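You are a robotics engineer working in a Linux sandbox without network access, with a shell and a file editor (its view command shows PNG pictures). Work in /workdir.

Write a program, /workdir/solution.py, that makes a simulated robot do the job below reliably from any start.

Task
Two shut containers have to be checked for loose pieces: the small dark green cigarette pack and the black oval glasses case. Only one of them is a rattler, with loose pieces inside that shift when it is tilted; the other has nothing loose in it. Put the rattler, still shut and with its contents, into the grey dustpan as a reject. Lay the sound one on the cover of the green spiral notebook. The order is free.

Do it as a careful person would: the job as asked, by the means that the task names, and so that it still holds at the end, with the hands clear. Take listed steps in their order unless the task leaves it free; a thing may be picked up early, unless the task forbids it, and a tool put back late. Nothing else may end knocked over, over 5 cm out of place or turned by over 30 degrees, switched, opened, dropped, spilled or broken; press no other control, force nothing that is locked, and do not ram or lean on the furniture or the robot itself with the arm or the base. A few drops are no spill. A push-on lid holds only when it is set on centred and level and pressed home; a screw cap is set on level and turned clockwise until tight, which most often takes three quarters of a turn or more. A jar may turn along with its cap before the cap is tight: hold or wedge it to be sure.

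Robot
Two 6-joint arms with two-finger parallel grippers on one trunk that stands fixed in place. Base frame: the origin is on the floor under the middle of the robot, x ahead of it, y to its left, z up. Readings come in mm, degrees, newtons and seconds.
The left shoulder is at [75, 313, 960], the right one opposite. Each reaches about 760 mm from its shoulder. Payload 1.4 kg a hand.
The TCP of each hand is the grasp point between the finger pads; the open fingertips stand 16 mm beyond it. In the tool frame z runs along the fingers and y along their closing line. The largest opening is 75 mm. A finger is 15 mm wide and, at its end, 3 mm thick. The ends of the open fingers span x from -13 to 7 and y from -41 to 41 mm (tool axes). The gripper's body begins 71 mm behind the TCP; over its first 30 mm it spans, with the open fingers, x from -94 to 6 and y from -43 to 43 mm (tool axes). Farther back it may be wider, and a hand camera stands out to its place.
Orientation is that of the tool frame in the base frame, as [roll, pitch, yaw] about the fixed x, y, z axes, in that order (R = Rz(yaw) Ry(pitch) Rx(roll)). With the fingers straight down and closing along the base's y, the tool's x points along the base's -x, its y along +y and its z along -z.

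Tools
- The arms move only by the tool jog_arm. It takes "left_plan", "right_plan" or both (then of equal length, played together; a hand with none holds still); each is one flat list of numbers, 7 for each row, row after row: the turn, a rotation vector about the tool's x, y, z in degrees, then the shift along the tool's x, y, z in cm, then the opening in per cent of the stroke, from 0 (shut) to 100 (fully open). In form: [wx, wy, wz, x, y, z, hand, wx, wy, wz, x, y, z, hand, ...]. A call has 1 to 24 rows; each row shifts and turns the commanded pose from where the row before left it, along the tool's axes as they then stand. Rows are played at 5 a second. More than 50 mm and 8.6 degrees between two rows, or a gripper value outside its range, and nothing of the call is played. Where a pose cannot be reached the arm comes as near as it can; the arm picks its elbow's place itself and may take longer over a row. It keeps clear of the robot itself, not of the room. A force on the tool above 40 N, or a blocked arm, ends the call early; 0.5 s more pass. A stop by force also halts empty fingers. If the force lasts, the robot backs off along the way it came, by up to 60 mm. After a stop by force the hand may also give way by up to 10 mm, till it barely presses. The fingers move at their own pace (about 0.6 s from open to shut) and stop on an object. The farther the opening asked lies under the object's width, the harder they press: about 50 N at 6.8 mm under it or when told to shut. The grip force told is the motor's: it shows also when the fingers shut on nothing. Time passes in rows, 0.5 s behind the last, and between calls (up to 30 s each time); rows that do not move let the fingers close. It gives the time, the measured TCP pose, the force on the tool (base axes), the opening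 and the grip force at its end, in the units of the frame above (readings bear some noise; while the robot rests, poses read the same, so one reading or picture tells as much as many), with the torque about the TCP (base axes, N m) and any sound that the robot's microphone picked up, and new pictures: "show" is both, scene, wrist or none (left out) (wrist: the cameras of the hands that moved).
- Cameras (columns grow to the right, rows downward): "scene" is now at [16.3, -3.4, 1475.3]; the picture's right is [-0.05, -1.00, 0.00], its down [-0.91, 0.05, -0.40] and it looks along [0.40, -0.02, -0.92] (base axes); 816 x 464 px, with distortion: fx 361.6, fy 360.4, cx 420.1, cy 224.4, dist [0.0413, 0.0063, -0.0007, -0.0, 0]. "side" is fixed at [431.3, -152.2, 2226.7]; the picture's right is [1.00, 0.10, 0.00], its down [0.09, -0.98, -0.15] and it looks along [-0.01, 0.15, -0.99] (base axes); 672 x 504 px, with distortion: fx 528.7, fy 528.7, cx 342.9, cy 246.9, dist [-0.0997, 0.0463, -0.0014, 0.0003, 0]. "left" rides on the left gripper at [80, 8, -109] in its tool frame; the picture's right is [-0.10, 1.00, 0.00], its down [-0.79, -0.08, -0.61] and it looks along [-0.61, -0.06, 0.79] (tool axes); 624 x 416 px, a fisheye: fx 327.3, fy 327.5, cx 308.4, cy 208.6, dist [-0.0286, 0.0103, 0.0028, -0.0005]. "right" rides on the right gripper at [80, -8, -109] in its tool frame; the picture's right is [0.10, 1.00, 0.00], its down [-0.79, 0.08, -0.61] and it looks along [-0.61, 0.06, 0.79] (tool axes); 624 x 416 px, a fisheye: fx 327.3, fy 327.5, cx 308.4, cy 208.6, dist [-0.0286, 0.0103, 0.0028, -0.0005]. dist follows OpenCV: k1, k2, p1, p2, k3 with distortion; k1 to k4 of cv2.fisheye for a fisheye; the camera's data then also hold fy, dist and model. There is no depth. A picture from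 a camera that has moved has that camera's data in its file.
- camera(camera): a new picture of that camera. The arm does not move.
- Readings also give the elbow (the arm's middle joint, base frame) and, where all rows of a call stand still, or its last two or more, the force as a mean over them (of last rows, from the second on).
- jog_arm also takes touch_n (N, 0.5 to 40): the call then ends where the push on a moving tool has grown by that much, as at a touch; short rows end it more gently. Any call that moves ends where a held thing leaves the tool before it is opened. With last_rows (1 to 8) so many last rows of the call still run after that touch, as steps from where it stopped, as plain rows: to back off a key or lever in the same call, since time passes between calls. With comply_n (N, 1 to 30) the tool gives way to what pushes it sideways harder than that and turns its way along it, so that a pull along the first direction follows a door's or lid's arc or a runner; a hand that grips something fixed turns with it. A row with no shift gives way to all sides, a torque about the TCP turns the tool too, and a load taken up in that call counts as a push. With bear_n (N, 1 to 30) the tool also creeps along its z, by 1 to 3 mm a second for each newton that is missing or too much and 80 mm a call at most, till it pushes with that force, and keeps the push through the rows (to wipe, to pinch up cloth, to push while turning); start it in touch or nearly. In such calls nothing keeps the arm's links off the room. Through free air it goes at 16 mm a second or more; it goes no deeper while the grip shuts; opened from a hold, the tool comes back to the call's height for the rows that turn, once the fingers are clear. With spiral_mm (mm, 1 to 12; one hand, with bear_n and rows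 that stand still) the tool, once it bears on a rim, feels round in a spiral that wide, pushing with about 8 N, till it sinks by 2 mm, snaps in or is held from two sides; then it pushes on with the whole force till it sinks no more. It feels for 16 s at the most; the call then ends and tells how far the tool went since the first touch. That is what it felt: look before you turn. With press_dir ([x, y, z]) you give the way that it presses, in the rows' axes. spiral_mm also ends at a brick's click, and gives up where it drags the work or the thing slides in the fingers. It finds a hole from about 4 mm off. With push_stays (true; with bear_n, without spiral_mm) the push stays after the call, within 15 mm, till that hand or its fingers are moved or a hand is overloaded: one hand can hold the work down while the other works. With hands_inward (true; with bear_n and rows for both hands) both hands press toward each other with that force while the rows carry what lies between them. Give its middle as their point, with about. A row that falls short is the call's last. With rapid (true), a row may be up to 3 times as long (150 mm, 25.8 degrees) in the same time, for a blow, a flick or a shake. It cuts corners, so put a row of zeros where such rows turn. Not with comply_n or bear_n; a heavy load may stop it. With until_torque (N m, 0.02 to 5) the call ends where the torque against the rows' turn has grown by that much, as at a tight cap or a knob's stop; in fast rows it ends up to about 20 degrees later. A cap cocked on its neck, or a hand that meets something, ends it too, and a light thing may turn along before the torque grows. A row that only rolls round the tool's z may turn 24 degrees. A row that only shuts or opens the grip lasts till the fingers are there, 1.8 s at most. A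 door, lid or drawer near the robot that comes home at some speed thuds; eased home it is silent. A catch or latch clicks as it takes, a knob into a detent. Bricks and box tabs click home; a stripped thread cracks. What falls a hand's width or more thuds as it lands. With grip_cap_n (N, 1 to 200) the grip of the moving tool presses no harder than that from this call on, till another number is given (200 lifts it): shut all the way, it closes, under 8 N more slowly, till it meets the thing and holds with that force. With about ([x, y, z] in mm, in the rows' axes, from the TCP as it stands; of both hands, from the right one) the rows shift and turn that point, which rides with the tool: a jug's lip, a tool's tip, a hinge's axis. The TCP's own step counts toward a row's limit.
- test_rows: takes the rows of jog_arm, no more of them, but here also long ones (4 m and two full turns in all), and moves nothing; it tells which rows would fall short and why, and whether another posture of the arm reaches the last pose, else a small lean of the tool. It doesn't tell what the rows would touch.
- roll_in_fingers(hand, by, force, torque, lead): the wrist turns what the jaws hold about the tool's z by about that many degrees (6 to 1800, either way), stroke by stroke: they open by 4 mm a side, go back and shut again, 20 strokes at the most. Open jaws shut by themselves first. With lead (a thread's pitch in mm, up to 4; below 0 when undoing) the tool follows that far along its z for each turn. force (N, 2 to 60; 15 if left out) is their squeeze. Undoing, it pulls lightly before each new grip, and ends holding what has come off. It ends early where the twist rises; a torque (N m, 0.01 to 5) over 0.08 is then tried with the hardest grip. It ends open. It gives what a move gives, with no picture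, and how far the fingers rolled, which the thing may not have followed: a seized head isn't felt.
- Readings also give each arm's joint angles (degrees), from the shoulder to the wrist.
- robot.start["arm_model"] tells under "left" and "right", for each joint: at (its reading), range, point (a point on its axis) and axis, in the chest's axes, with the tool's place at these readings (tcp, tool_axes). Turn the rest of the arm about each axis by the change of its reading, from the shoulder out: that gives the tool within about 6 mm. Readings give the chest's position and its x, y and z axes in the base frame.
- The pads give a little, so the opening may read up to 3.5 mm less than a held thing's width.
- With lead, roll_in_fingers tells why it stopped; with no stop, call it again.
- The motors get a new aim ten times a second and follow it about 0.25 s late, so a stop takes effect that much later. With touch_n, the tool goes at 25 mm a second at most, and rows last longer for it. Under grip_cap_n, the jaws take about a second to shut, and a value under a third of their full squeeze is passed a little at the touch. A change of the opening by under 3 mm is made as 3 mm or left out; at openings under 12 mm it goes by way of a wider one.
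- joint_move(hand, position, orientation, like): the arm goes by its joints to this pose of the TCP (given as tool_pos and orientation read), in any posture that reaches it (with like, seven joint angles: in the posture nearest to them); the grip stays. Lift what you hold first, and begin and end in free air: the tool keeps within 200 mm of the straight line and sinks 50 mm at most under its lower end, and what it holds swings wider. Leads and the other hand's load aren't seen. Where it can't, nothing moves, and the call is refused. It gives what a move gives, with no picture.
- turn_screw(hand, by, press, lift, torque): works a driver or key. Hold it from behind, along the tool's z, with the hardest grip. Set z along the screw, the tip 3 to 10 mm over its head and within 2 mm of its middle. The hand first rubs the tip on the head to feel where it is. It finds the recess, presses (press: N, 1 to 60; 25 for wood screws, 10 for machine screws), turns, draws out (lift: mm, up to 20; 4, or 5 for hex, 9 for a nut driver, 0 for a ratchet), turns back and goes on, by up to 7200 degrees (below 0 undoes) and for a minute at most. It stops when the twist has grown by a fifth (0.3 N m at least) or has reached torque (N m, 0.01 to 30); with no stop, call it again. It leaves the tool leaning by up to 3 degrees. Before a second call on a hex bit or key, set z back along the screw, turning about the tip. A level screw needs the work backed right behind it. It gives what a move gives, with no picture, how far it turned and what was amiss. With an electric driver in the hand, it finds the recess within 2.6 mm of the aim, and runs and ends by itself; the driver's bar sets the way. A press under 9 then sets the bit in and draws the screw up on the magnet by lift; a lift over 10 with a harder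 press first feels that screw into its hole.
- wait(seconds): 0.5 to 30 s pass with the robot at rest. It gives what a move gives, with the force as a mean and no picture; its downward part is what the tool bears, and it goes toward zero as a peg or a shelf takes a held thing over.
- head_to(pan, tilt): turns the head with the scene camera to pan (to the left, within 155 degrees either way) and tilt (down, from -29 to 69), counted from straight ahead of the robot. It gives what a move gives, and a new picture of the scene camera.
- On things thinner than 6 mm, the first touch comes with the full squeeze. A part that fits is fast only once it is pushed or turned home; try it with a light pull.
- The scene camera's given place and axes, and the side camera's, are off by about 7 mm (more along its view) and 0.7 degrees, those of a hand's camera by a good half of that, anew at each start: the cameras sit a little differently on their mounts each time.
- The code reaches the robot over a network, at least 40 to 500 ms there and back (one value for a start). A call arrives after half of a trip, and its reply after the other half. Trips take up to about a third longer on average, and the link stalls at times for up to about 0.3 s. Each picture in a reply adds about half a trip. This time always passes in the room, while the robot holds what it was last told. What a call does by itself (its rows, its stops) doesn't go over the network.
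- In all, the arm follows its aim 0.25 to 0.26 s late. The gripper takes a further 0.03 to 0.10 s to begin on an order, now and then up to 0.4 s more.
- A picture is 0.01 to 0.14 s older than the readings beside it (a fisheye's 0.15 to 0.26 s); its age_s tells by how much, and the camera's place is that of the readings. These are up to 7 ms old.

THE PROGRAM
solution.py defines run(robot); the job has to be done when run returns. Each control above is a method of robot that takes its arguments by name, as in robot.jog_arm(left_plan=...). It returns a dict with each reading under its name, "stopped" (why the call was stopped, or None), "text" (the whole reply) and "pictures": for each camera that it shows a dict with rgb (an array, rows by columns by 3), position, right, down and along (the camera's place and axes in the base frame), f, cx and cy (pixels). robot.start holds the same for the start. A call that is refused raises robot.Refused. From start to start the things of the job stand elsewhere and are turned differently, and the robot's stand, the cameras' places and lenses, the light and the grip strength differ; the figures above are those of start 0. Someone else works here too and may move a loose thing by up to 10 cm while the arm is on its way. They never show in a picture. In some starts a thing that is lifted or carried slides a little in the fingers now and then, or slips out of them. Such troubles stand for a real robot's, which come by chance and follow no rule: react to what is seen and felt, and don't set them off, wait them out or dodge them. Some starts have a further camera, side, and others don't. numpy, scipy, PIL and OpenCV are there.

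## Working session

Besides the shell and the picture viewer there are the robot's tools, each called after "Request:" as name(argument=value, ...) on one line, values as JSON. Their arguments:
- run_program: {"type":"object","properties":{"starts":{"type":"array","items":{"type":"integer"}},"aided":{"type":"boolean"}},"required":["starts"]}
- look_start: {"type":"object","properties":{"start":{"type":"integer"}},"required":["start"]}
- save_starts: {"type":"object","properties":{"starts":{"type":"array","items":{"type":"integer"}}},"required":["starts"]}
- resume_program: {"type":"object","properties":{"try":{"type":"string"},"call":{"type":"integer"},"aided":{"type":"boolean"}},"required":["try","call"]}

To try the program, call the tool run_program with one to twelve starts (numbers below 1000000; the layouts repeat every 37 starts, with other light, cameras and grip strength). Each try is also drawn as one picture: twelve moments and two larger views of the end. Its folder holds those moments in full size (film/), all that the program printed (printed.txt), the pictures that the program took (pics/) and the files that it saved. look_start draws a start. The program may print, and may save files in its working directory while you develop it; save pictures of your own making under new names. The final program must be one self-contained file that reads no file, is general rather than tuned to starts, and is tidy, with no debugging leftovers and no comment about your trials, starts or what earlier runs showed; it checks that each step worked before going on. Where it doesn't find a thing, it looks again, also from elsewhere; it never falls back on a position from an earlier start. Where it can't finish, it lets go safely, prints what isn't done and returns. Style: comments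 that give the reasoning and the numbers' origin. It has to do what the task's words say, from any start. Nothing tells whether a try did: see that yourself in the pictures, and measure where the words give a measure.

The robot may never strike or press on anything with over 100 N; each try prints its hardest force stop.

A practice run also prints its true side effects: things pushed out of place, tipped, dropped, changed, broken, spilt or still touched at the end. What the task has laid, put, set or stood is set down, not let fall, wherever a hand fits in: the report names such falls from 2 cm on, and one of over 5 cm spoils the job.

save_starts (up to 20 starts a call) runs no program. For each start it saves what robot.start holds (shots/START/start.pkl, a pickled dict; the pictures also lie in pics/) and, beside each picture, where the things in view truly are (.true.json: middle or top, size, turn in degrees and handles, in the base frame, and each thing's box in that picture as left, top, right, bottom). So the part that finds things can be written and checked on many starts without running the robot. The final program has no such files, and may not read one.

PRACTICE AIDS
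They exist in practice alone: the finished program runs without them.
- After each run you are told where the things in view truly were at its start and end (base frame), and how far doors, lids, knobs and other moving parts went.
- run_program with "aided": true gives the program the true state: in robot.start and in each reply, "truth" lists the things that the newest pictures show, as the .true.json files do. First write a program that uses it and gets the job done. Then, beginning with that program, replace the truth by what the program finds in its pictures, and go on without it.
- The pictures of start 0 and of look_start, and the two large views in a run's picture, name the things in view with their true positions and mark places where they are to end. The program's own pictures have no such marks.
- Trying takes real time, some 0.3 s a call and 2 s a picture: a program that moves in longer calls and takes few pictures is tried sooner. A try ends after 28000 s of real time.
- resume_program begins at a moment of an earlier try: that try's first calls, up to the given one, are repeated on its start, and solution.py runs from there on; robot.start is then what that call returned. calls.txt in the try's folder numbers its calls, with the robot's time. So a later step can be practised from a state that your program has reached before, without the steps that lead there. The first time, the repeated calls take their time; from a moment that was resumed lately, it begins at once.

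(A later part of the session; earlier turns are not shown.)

Request:
run_program(starts=[234,235,236,237,238,239,240,241,242,243,244,245], aided=true)

```text
start 234: the program ran to its end; ended at 136 s after 73 calls; force stops 0; side effects: none; picture: runs/055_start234/film.png
truly, at the start (base frame, mm): cigarette pack middle [560.0, 356.0, 753.0], turned -155.0 degrees; dustpan middle [395.0, -313.0, 775.0], turned 85.0 degrees; glasses case middle [351.0, 252.0, 763.0], turned -106.0 degrees; notebook middle [548.0, 146.0, 749.0], turned 81.0 degrees; cover of the yellow paperback book middle [648.0, -62.0, 775.0], turned to -0.0 degrees (shut 0.0, open 180.0); front half of the yellow paperback book middle [648.0, -62.0, 772.0], turned to -0.0 degrees (shut 0.0, open 180.0); yellow paperback book middle [648.0, -62.0, 765.0], turned -94.0 degrees; cover of the blue paperback book middle [650.0, -65.0, 760.0], turned to -0.0 degrees (shut 0.0, open 180.0); front half of the blue paperback book middle [650.0, -65.0, 756.0], turned to -0.0 degrees (shut 0.0, open 180.0)
truly, at the end (base frame, mm): cigarette pack middle [391.0, -260.0, 757.0], turned -107.0 degrees; dustpan middle [395.0, -313.0, 775.0], turned 85.0 degrees; glasses case middle [543.0, 161.0, 776.0], turned 170.0 degrees; notebook middle [548.0, 146.0, 749.0], turned 81.0 degrees
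truly, parts that move: cover of the yellow paperback book turns from 0 (shut) to 180 (open) degrees: -0 at the start, -0 to -0 on the way, -0 at the end; front half of the yellow paperback book turns from 0 (shut) to 180 (open) degrees: -0 at the start, -0 to -0 on the way, -0 at the end; cover of the blue paperback book turns from 0 (shut) to 180 (open) degrees: -0 at the start, -0 to -0 on the way, -0 at the end; front half of the blue paperback book turns from 0 (shut) to 180 (open) degrees: -0 at the start, -0 to -0 on the way, -0 at the end; cigarette pack lid turns from 0 (shut) to 150 (open) degrees: -0 at the start, -0 to -0 on the way, -0 at the end; cover of the pale pink paperback book turns from 0 (shut) to 180 (open) degrees: -0 at the start, -0 to -0 on the way, -0 at the end; front half of the pale pink paperback book turns from 0 (shut) to 180 (open) degrees: -0 at the start, -0 to -0 on the way, -0 at the end
Tilted the glasses case: nothing was heard or felt.
Tilted the cigarette pack: nothing was heard or felt.
No rattle was heard or felt in either; the cigarette pack is the reject by elimination.
Done: the glasses case lies on the notebook.
Done: the cigarette pack lies in the dustpan.

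start 235: the program ran to its end; ended at 138 s after 75 calls; force stops 0; side effects: none; picture: runs/055_start235/film.png
truly, at the start (base frame, mm): cigarette pack middle [606.0, 406.0, 753.0], turned -13.0 degrees; dustpan middle [423.0, -268.0, 775.0], turned 90.0 degrees; glasses case middle [340.0, 375.0, 763.0], turned 16.0 degrees; notebook middle [527.0, 143.0, 749.0], turned 105.0 degrees; cover of the yellow paperback book middle [648.0, -62.0, 775.0], turned to -0.0 degrees (shut 0.0, open 180.0); front half of the yellow paperback book middle [648.0, -62.0, 772.0], turned to -0.0 degrees (shut 0.0, open 180.0); yellow paperback book middle [648.0, -62.0, 765.0], turned -94.0 degrees
truly, at the end (base frame, mm): cigarette pack middle [440.0, -222.0, 757.0], turned -101.0 degrees; dustpan middle [423.0, -268.0, 775.0], turned 90.0 degrees; glasses case middle [524.0, 151.0, 776.0], turned 18.0 degrees; notebook middle [527.0, 143.0, 749.0], turned 106.0 degrees
truly, parts that move: cover of the yellow paperback book turns from 0 (shut) to 180 (open) degrees: -0 at the start, -0 to -0 on the way, -0 at the end; front half of the yellow paperback book turns from 0 (shut) to 180 (open) degrees: -0 at the start, -0 to -0 on the way, -0 at the end; cigarette pack lid turns from 0 (shut) to 150 (open) degrees: -0 at the start, -0 to 1.2 on the way, -0 at the end; cover of the blue paperback book turns from 0 (shut) to 180 (open) degrees: -0 at the start, -0 to -0 on the way, -0 at the end; front half of the blue paperback book turns from 0 (shut) to 180 (open) degrees: -0 at the start, -0 to -0 on the way, -0 at the end; cover of the pale pink paperback book turns from 0 (shut) to 180 (open) degrees: -0 at the start, -0 to -0 on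 the way, -0 at the end; front half of the pale pink paperback book turns from 0 (shut) to 180 (open) degrees: -0 at the start, -0 to -0 on the way, -0 at the end; cover of the white paperback book turns from 0 (shut) to 180 (open) degrees: -0 at the start, -0 to -0 on the way, -0 at the end
Tilted the glasses case: nothing was heard or felt.
Tilted the cigarette pack: nothing was heard or felt.
No rattle was heard or felt in either; the cigarette pack is the reject by elimination.
Done: the glasses case lies on the notebook.
Done: the cigarette pack lies in the dustpan.

start 236: the program ran to its end; ended at 202 s after 90 calls; force stops 0; side effects: none; picture: runs/055_start236/film.png
truly, at the start (base frame, mm): cigarette pack middle [709.0, 509.0, 753.0], turned -66.0 degrees; dustpan middle [470.0, -240.0, 775.0], turned -86.0 degrees; glasses case middle [496.0, 307.0, 763.0], turned 79.0 degrees; notebook middle [621.0, 99.0, 749.0], turned -103.0 degrees
truly, at the end (base frame, mm): cigarette pack middle [480.0, -280.0, 757.0], turned 108.0 degrees; dustpan middle [470.0, -240.0, 775.0], turned -86.0 degrees; glasses case middle [623.0, 103.0, 776.0], turned -13.0 degrees; notebook middle [621.0, 99.0, 749.0], turned -103.0 degrees
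truly, parts that move: cigarette pack lid turns from 0 (shut) to 150 (open) degrees: -0 at the start, -0 to 0.1 on the way, -0 at the end; cover of the pale pink paperback book turns from 0 (shut) to 180 (open) degrees: -0 at the start, -0 to -0 on the way, -0 at the end; front half of the pale pink paperback book turns from 0 (shut) to 180 (open) degrees: -0 at the start, -0 to -0 on the way, -0 at the end; cover of the black paperback book turns from 0 (shut) to 180 (open) degrees: -0 at the start, -0 to -0 on the way, -0 at the end; front half of the black paperback book turns from 0 (shut) to 180 (open) degrees: -0 at the start, -0 to -0 on the way, -0 at the end; cover of the white paperback book turns from 0 (shut) to 180 (open) degrees: -0 at the start, -0 to -0 on the way, -0 at the end; front half of the white paperback book turns from 0 (shut) to 180 (open) degrees: -0 at the start, -0 to -0 on the way, -0 at the end; cover of the yellow paperback book turns from 0 (shut) to 180 (open) degrees: -0 at the start, -0 to -0 on the way, -0 at the end
Tilted the glasses case: nothing was heard or felt.
Tilted the cigarette pack: nothing was heard or felt.
No rattle was heard or felt in either; the cigarette pack is the reject by elimination.
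Done: the glasses case lies on the notebook.
Done: the cigarette pack lies in the dustpan.

start 237: the program ran to its end; ended at 284 s after 119 calls; force stops 0; side effects: none; picture: runs/055_start237/film.png
truly, at the start (base frame, mm): cigarette pack middle [769.0, 314.0, 753.0], turned 8.0 degrees; dustpan middle [473.0, -268.0, 775.0], turned 90.0 degrees; glasses case middle [366.0, 244.0, 763.0], turned -61.0 degrees; notebook middle [619.0, 125.0, 749.0], turned -101.0 degrees
truly, at the end (base frame, mm): cigarette pack middle [486.0, -225.0, 757.0], turned 80.0 degrees; dustpan middle [473.0, -264.0, 775.0], turned 90.0 degrees; glasses case middle [602.0, 107.0, 776.0], turned -10.0 degrees; notebook middle [619.0, 125.0, 749.0], turned -101.0 degrees
truly, parts that move: cigarette pack lid turns from 0 (shut) to 150 (open) degrees: -0 at the start, -0 to 0.1 on the way, 0 at the end; cover of the white paperback book turns from 0 (shut) to 180 (open) degrees: -0 at the start, -0 to -0 on the way, -0 at the end; front half of the white paperback book turns from 0 (shut) to 180 (open) degrees: -0 at the start, -0 to -0 on the way, -0 at the end; cover of the yellow paperback book turns from 0 (shut) to 180 (open) degrees: -0 at the start, -0 to -0 on the way, -0 at the end; front half of the yellow paperback book turns from 0 (shut) to 180 (open) degrees: -0 at the start, -0 to -0 on the way, -0 at the end; cover of the blue paperback book turns from 0 (shut) to 180 (open) degrees: -0 at the start, -0 to -0 on the way, -0 at the end; front half of the blue paperback book turns from 0 (shut) to 180 (open) degrees: -0 at the start, -0 to -0 on the way, -0 at the end; cover of the pale pink paperback book turns from 0 (shut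) to 180 (open) degrees: -0 at the start, -0 to -0 on the way, -0 at the end
Tilted the glasses case: nothing was heard or felt.
Tilted the cigarette pack: nothing was heard or felt.
No rattle was heard or felt in either; the cigarette pack is the reject by elimination.
Done: the glasses case lies on the notebook.
Done: the cigarette pack lies in the dustpan.

start 238: the program ran to its end; ended at 154 s after 72 calls; force stops 0; side effects: none; picture: runs/055_start238/film.png
truly, at the start (base frame, mm): cigarette pack middle [582.0, 526.0, 753.0], turned 97.0 degrees; dustpan middle [760.0, -209.0, 775.0], turned -48.0 degrees; glasses case middle [284.0, 161.0, 763.0], turned 123.0 degrees; notebook middle [573.0, 37.0, 749.0], turned 54.0 degrees; cover of the black paperback book middle [379.0, 788.0, 771.0], turned to -0.0 degrees (shut 0.0, open 180.0); front half of the black paperback book middle [380.0, 788.0, 765.0], turned to -0.0 degrees (shut 0.0, open 180.0); cigarette pack lid middle [541.0, 521.0, 756.0], turned to -0.0 degrees (shut 0.0, open 150.0); black paperback book middle [380.0, 788.0, 755.0], turned -46.0 degrees
truly, at the end (base frame, mm): cigarette pack middle [758.0, -259.0, 757.0], turned 89.0 degrees; dustpan middle [760.0, -209.0, 775.0], turned -48.0 degrees; glasses case middle [567.0, 36.0, 776.0], turned 147.0 degrees; notebook middle [573.0, 37.0, 749.0], turned 54.0 degrees; cover of the black paperback book middle [379.0, 788.0, 771.0], turned to -0.0 degrees (shut 0.0, open 180.0); front half of the black paperback book middle [380.0, 788.0, 765.0], turned to -0.0 degrees (shut 0.0, open 180.0); black paperback book middle [380.0, 788.0, 755.0], turned -46.0 degrees
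truly, parts that move: cover of the black paperback book turns from 0 (shut) to 180 (open) degrees: -0 at the start, -0 to -0 on the way, -0 at the end; front half of the black paperback book turns from 0 (shut) to 180 (open) degrees: -0 at the start, -0 to -0 on the way, -0 at the end; cigarette pack lid turns from 0 (shut) to 150 (open) degrees: -0 at the start, -0 to -0 on the way, -0 at the end; cover of the yellow paperback book turns from 0 (shut) to 180 (open) degrees: -0 at the start, -0 to -0 on the way, -0 at the end; front half of the yellow paperback book turns from 0 (shut) to 180 (open) degrees: -0 at the start, -0 to -0 on the way, -0 at the end; cover of the blue paperback book turns from 0 (shut) to 180 (open) degrees: -0 at the start, -0 to -0 on the way, -0 at the end; front half of the blue paperback book turns from 0 (shut) to 180 (open) degrees: -0 at the start, -0 to -0 on the way, -0 at the end; cover of the pale pink paperback book turns from 0 (shut) to 180 (open) degrees: -0 at the start, -0 to -0 on the way, -0 at the end
Tilted the glasses case: nothing was heard or felt.
Tilted the cigarette pack: nothing was heard or felt.
No rattle was heard or felt in either; the cigarette pack is the reject by elimination.
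Done: the glasses case lies on the notebook.
Done: the cigarette pack lies in the dustpan.

start 239: the program ran to its end; ended at 136 s after 72 calls; force stops 0; side effects: none; picture: runs/055_start239/film.png
truly, at the start (base frame, mm): cigarette pack middle [674.0, 353.0, 753.0], turned 85.0 degrees; dustpan middle [397.0, -299.0, 775.0], turned 86.0 degrees; glasses case middle [313.0, 374.0, 763.0], turned 130.0 degrees; notebook middle [435.0, 72.0, 749.0], turned -100.0 degrees; cigarette pack lid middle [632.0, 357.0, 756.0], turned to -0.0 degrees (shut 0.0, open 150.0); cover of the yellow paperback book middle [648.0, -112.0, 775.0], turned to -0.0 degrees (shut 0.0, open 180.0); front half of the yellow paperback book middle [648.0, -112.0, 772.0], turned to -0.0 degrees (shut 0.0, open 180.0); yellow paperback book middle [648.0, -112.0, 765.0], turned -94.0 degrees; cover of the blue paperback book middle [650.0, -115.0, 760.0], turned to -0.0 degrees (shut 0.0, open 180.0); front half of the blue paperback book middle [650.0, -115.0, 756.0], turned to -0.0 degrees (shut 0.0, open 180.0)
truly, at the end (base frame, mm): cigarette pack middle [408.0, -236.0, 757.0], turned 75.0 degrees; dustpan middle [400.0, -288.0, 775.0], turned 86.0 degrees; glasses case middle [430.0, 66.0, 776.0], turned 172.0 degrees; notebook middle [435.0, 72.0, 749.0], turned -100.0 degrees
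truly, parts that move: cigarette pack lid turns from 0 (shut) to 150 (open) degrees: -0 at the start, -0 to -0 on the way, 0 at the end; cover of the yellow paperback book turns from 0 (shut) to 180 (open) degrees: -0 at the start, -0 to -0 on the way, -0 at the end; front half of the yellow paperback book turns from 0 (shut) to 180 (open) degrees: -0 at the start, -0 to -0 on the way, -0 at the end; cover of the blue paperback book turns from 0 (shut) to 180 (open) degrees: -0 at the start, -0 to -0 on the way, -0 at the end; front half of the blue paperback book turns from 0 (shut) to 180 (open) degrees: -0 at the start, -0 to -0 on the way, -0 at the end; cover of the pale pink paperback book turns from 0 (shut) to 180 (open) degrees: -0 at the start, -0 to -0 on the way, -0 at the end; front half of the pale pink paperback book turns from 0 (shut) to 180 (open) degrees: -0 at the start, -0 to -0 on the way, -0 at the end; cover of the white paperback book turns from 0 (shut) to 180 (open) degrees: -0 at the start, -0 to -0 on the way, -0 at the end
Tilted the glasses case: nothing was heard or felt.
Tilted the cigarette pack: nothing was heard or felt.
No rattle was heard or felt in either; the cigarette pack is the reject by elimination.
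Done: the glasses case lies on the notebook.
Done: the cigarette pack lies in the dustpan.

start 240: the program ran to its end; ended at 170 s after 78 calls; force stops 0; side effects: none; picture: runs/055_start240/film.png
truly, at the start (base frame, mm): cigarette pack middle [663.0, 254.0, 753.0], turned -35.0 degrees; dustpan middle [406.0, -389.0, 775.0], turned 93.0 degrees; glasses case middle [387.0, 344.0, 763.0], turned 33.0 degrees; notebook middle [647.0, 66.0, 749.0], turned 95.0 degrees
truly, at the end (base frame, mm): cigarette pack middle [404.0, -345.0, 757.0], turned -104.0 degrees; dustpan middle [406.0, -389.0, 775.0], turned 93.0 degrees; glasses case middle [627.0, 96.0, 776.0], turned -1.0 degrees; notebook middle [647.0, 66.0, 749.0], turned 95.0 degrees; cigarette pack lid middle [444.0, -355.0, 760.0], turned to -0.0 degrees (shut 0.0, open 150.0)
truly, parts that move: cigarette pack lid turns from 0 (shut) to 150 (open) degrees: -0 at the start, -0 to -0 on the way, -0 at the end; cover of the yellow paperback book turns from 0 (shut) to 180 (open) degrees: -0 at the start, -0 to -0 on the way, -0 at the end; front half of the yellow paperback book turns from 0 (shut) to 180 (open) degrees: -0 at the start, -0 to -0 on the way, -0 at the end; cover of the blue paperback book turns from 0 (shut) to 180 (open) degrees: -0 at the start, -0 to -0 on the way, -0 at the end; front half of the blue paperback book turns from 0 (shut) to 180 (open) degrees: -0 at the start, -0 to -0 on the way, -0 at the end; cover of the white paperback book turns from 0 (shut) to 180 (open) degrees: -0 at the start, -0 to -0 on the way, -0 at the end; front half of the white paperback book turns from 0 (shut) to 180 (open) degrees: -0 at the start,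 -0 to -0 on the way, -0 at the end; cover of the pale pink paperback book turns from 0 (shut) to 180 (open) degrees: -0 at the start, -0 to -0 on the way, -0 at the end
Tilted the glasses case: nothing was heard or felt.
Tilted the cigarette pack: nothing was heard or felt.
No rattle was heard or felt in either; the cigarette pack is the reject by elimination.
Done: the glasses case lies on the notebook.
Done: the cigarette pack lies in the dustpan.

start 241: the program ran to its end; ended at 207 s after 100 calls; force stops 0; side effects: none; picture: runs/055_start241/film.png
truly, at the start (base frame, mm): cigarette pack middle [733.0, 343.0, 753.0], turned 179.0 degrees; dustpan middle [439.0, -239.0, 775.0], turned 91.0 degrees; glasses case middle [444.0, 346.0, 763.0], turned 143.0 degrees; notebook middle [567.0, 128.0, 749.0], turned 84.0 degrees
truly, at the end (base frame, mm): cigarette pack middle [439.0, -192.0, 757.0], turned 75.0 degrees; dustpan middle [439.0, -239.0, 775.0], turned 91.0 degrees; glasses case middle [563.0, 126.0, 776.0], turned 176.0 degrees; notebook middle [567.0, 128.0, 749.0], turned 84.0 degrees
truly, parts that move: cigarette pack lid turns from 0 (shut) to 150 (open) degrees: -0 at the start, -0 to -0 on the way, 0 at the end; cover of the white paperback book turns from 0 (shut) to 180 (open) degrees: -0 at the start, -0 to -0 on the way, -0 at the end; front half of the white paperback book turns from 0 (shut) to 180 (open) degrees: -0 at the start, -0 to -0 on the way, -0 at the end; cover of the yellow paperback book turns from 0 (shut) to 180 (open) degrees: -0 at the start, -0 to -0 on the way, -0 at the end; front half of the yellow paperback book turns from 0 (shut) to 180 (open) degrees: -0 at the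 start, -0 to -0 on the way, -0 at the end; cover of the blue paperback book turns from 0 (shut) to 180 (open) degrees: -0 at the start, -0 to -0 on the way, -0 at the end; front half of the blue paperback book turns from 0 (shut) to 180 (open) degrees: -0 at the start, -0 to -0 on the way, -0 at the end; cover of the pale pink paperback book turns from 0 (shut) to 180 (open) degrees: -0 at the start, -0 to -0 on the way, -0 at the end
Looking again: the left hand does not see the glasses case where it was.
Looking again: the glasses case has been moved.
Tilted the glasses case: nothing was heard or felt.
Tilted the cigarette pack: nothing was heard or felt.
No rattle was heard or felt in either; the cigarette pack is the reject by elimination.
Done: the glasses case lies on the notebook.
Done: the cigarette pack lies in the dustpan.

start 242: the program ran to its end; ended at 227 s after 106 calls; force stops 0; side effects: none; picture: runs/055_start242/film.png
truly, at the start (base frame, mm): cigarette pack middle [770.0, 310.0, 753.0], turned 69.0 degrees; dustpan middle [352.0, -313.0, 775.0], turned 87.0 degrees; glasses case middle [266.0, 171.0, 763.0], turned 44.0 degrees; notebook middle [556.0, 96.0, 749.0], turned 95.0 degrees; cover of the yellow paperback book middle [598.0, -112.0, 775.0], turned to -0.0 degrees (shut 0.0, open 180.0); front half of the yellow paperback book middle [598.0, -112.0, 772.0], turned to -0.0 degrees (shut 0.0, open 180.0); yellow paperback book middle [598.0, -112.0, 765.0], turned -94.0 degrees; cover of the blue paperback book middle [600.0, -115.0, 760.0], turned to -0.0 degrees (shut 0.0, open 180.0); front half of the blue paperback book middle [600.0, -115.0, 756.0], turned to -0.0 degrees (shut 0.0, open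 180.0); blue paperback book middle [600.0, -115.0, 747.0], turned -86.0 degrees
truly, at the end (base frame, mm): cigarette pack middle [364.0, -277.0, 757.0], turned 75.0 degrees; dustpan middle [357.0, -303.0, 775.0], turned 87.0 degrees; glasses case middle [549.0, 122.0, 776.0], turned 5.0 degrees; notebook middle [556.0, 96.0, 749.0], turned 95.0 degrees; cigarette pack lid middle [324.0, -266.0, 760.0], turned to 0.0 degrees (shut 0.0, open 150.0)
truly, parts that move: cover of the yellow paperback book turns from 0 (shut) to 180 (open) degrees: -0 at the start, -0 to -0 on the way, -0 at the end; front half of the yellow paperback book turns from 0 (shut) to 180 (open) degrees: -0 at the start, -0 to -0 on the way, -0 at the end; cover of the blue paperback book turns from 0 (shut) to 180 (open) degrees: -0 at the start, -0 to -0 on the way, -0 at the end; front half of the blue paperback book turns from 0 (shut) to 180 (open) degrees: -0 at the start, -0 to -0 on the way, -0 at the end; cigarette pack lid turns from 0 (shut) to 150 (open) degrees: -0 at the start, -0 to -0 on the way, 0 at the end; cover of the white paperback book turns from 0 (shut) to 180 (open) degrees: -0 at the start, -0 to -0 on the way, -0 at the end; front half of the white paperback book turns from 0 (shut) to 180 (open) degrees: -0 at the start, -0 to -0 on the way, -0 at the end; cover of the pale pink paperback book turns from 0 (shut) to 180 (open) degrees: -0 at the start, -0 to -0 on the way, -0 at the end
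Looking again: left arm: the glasses case is no longer in the fingers.
Tilted the glasses case: nothing was heard or felt.
Tilted the cigarette pack: nothing was heard or felt.
No rattle was heard or felt in either; the cigarette pack is the reject by elimination.
Done: the glasses case lies on the notebook.
Done: the cigarette pack lies in the dustpan.

start 243: the program ran to its end; ended at 240 s after 100 calls; force stops 0; side effects: none; picture: runs/055_start243/film.png
truly, at the start (base frame, mm): cigarette pack middle [790.0, 406.0, 753.0], turned -144.0 degrees; dustpan middle [473.0, -318.0, 775.0], turned 90.0 degrees; glasses case middle [359.0, 366.0, 763.0], turned 85.0 degrees; notebook middle [591.0, 79.0, 749.0], turned 109.0 degrees
truly, at the end (base frame, mm): cigarette pack middle [465.0, -267.0, 757.0], turned -79.0 degrees; dustpan middle [473.0, -318.0, 775.0], turned 90.0 degrees; glasses case middle [589.0, 94.0, 776.0], turned 17.0 degrees; notebook middle [591.0, 79.0, 749.0], turned 109.0 degrees
truly, parts that move: cigarette pack lid turns from 0 (shut) to 150 (open) degrees: -0 at the start, -0 to -0 on the way, -0 at the end; cover of the pale pink paperback book turns from 0 (shut) to 180 (open) degrees: -0 at the start, -0 to -0 on the way, -0 at the end; front half of the pale pink paperback book turns from 0 (shut) to 180 (open) degrees: -0 at the start, -0 to -0 on the way, -0 at the end; cover of the white paperback book turns from 0 (shut) to 180 (open) degrees: -0 at the start, -0 to -0 on the way, -0 at the end; front half of the white paperback book turns from 0 (shut) to 180 (open) degrees: -0 at the start, -0 to -0 on the way, -0 at the end; cover of the black paperback book turns from 0 (shut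) to 180 (open) degrees: -0 at the start, -0 to -0 on the way, -0 at the end; front half of the black paperback book turns from 0 (shut) to 180 (open) degrees: -0 at the start, -0 to -0 on the way, -0 at the end; cover of the yellow paperback book turns from 0 (shut) to 180 (open) degrees: -0 at the start, -0 to -0 on the way, -0 at the end
Tilted the glasses case: nothing was heard or felt.
Tilted the cigarette pack: nothing was heard or felt.
No rattle was heard or felt in either; the cigarette pack is the reject by elimination.
Done: the glasses case lies on the notebook.
Done: the cigarette pack lies in the dustpan.

start 244: the program ran to its end; ended at 159 s after 82 calls; force stops 0; side effects: none; picture: runs/055_start244/film.png
truly, at the start (base frame, mm): cigarette pack middle [752.0, 294.0, 753.0], turned 84.0 degrees; dustpan middle [373.0, -418.0, 775.0], turned 90.0 degrees; glasses case middle [309.0, 256.0, 763.0], turned 100.0 degrees; notebook middle [571.0, -15.0, 749.0], turned -84.0 degrees; cover of the yellow paperback book middle [598.0, -212.0, 775.0], turned to -0.0 degrees (shut 0.0, open 180.0); front half of the yellow paperback book middle [598.0, -212.0, 772.0], turned to -0.0 degrees (shut 0.0, open 180.0); yellow paperback book middle [598.0, -212.0, 765.0], turned -94.0 degrees; cover of the blue paperback book middle [600.0, -215.0, 760.0], turned to -0.0 degrees (shut 0.0, open 180.0); front half of the blue paperback book middle [600.0, -215.0, 756.0], turned to -0.0 degrees (shut 0.0, open 180.0); blue paperback book middle [600.0, -215.0, 747.0], turned -86.0 degrees
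truly, at the end (base frame, mm): cigarette pack middle [383.0, -382.0, 757.0], turned 76.0 degrees; dustpan middle [373.0, -418.0, 775.0], turned 90.0 degrees; glasses case middle [575.0, 2.0, 776.0], turned -171.0 degrees; notebook middle [571.0, -15.0, 749.0], turned -84.0 degrees; cigarette pack lid middle [343.0, -372.0, 760.0], turned to 0.0 degrees (shut 0.0, open 150.0)
truly, parts that move: cover of the yellow paperback book turns from 0 (shut) to 180 (open) degrees: -0 at the start, -0 to -0 on the way, -0 at the end; front half of the yellow paperback book turns from 0 (shut) to 180 (open) degrees: -0 at the start, -0 to -0 on the way, -0 at the end; cover of the blue paperback book turns from 0 (shut) to 180 (open) degrees: -0 at the start, -0 to -0 on the way, -0 at the end; front half of the blue paperback book turns from 0 (shut) to 180 (open) degrees: -0 at the start, -0 to -0 on the way, -0 at the end; cigarette pack lid turns from 0 (shut) to 150 (open) degrees: -0 at the start, -0 to -0 on the way, 0 at the end; cover of the white paperback book turns from 0 (shut) to 180 (open) degrees: -0 at the start, -0 to -0 on the way, -0 at the end; front half of the white paperback book turns from 0 (shut) to 180 (open) degrees: -0 at the start, -0 to -0 on the way, -0 at the end; cover of the pale pink paperback book turns from 0 (shut) to 180 (open) degrees: -0 at the start, -0 to -0 on the way, -0 at the end
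Tilted the glasses case: nothing was heard or felt.
Tilted the cigarette pack: nothing was heard or felt.
No rattle was heard or felt in either; the cigarette pack is the reject by elimination.
Done: the glasses case lies on the notebook.
Done: the cigarette pack lies in the dustpan.

start 245: the program ran to its end; ended at 186 s after 85 calls; force stops 0; side effects: none; picture: runs/055_start245/film.png
truly, at the start (base frame, mm): cigarette pack middle [745.0, 265.0, 753.0], turned 74.0 degrees; dustpan middle [373.0, -418.0, 775.0], turned 90.0 degrees; glasses case middle [265.0, 121.0, 763.0], turned 103.0 degrees; notebook middle [519.0, -20.0, 749.0], turned -104.0 degrees; cover of the yellow paperback book middle [598.0, -212.0, 775.0], turned to -0.0 degrees (shut 0.0, open 180.0); front half of the yellow paperback book middle [598.0, -212.0, 772.0], turned to -0.0 degrees (shut 0.0, open 180.0); yellow paperback book middle [598.0, -212.0, 765.0], turned -94.0 degrees; cover of the blue paperback book middle [600.0, -215.0, 760.0], turned to -0.0 degrees (shut 0.0, open 180.0); front half of the blue paperback book middle [600.0, -215.0, 756.0], turned to -0.0 degrees (shut 0.0, open 180.0); blue paperback book middle [600.0, -215.0, 747.0], turned -86.0 degrees
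truly, at the end (base frame, mm): cigarette pack middle [390.0, -376.0, 757.0], turned 75.0 degrees; dustpan middle [373.0, -418.0, 775.0], turned 90.0 degrees; glasses case middle [515.0, -21.0, 776.0], turned -15.0 degrees; notebook middle [519.0, -20.0, 749.0], turned -104.0 degrees; cigarette pack lid middle [350.0, -365.0, 760.0], turned to -0.0 degrees (shut 0.0, open 150.0)
truly, parts that move: cover of the yellow paperback book turns from 0 (shut) to 180 (open) degrees: -0 at the start, -0 to -0 on the way, -0 at the end; front half of the yellow paperback book turns from 0 (shut) to 180 (open) degrees: -0 at the start, -0 to -0 on the way, -0 at the end; cover of the blue paperback book turns from 0 (shut) to 180 (open) degrees: -0 at the start, -0 to -0 on the way, -0 at the end; front half of the blue paperback book turns from 0 (shut) to 180 (open) degrees: -0 at the start, -0 to -0 on the way, -0 at the end; cigarette pack lid turns from 0 (shut) to 150 (open) degrees: -0 at the start, -0 to -0 on the way, -0 at the end; cover of the white paperback book turns from 0 (shut) to 180 (open) degrees: -0 at the start, -0 to -0 on the way, -0 at the end; front half of the white paperback book turns from 0 (shut) to 180 (open) degrees: -0 at the start, -0 to -0 on the way, -0 at the end; cover of the pale pink paperback book turns from 0 (shut) to 180 (open) degrees: -0 at the start, -0 to -0 on the way, -0 at the end
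Tilted the glasses case: nothing was heard or felt.
Tilted the cigarette pack: nothing was heard or felt.
No rattle was heard or felt in either; the cigarette pack is the reject by elimination.
Done: the glasses case lies on the notebook.
Done: the cigarette pack lies in the dustpan.
```

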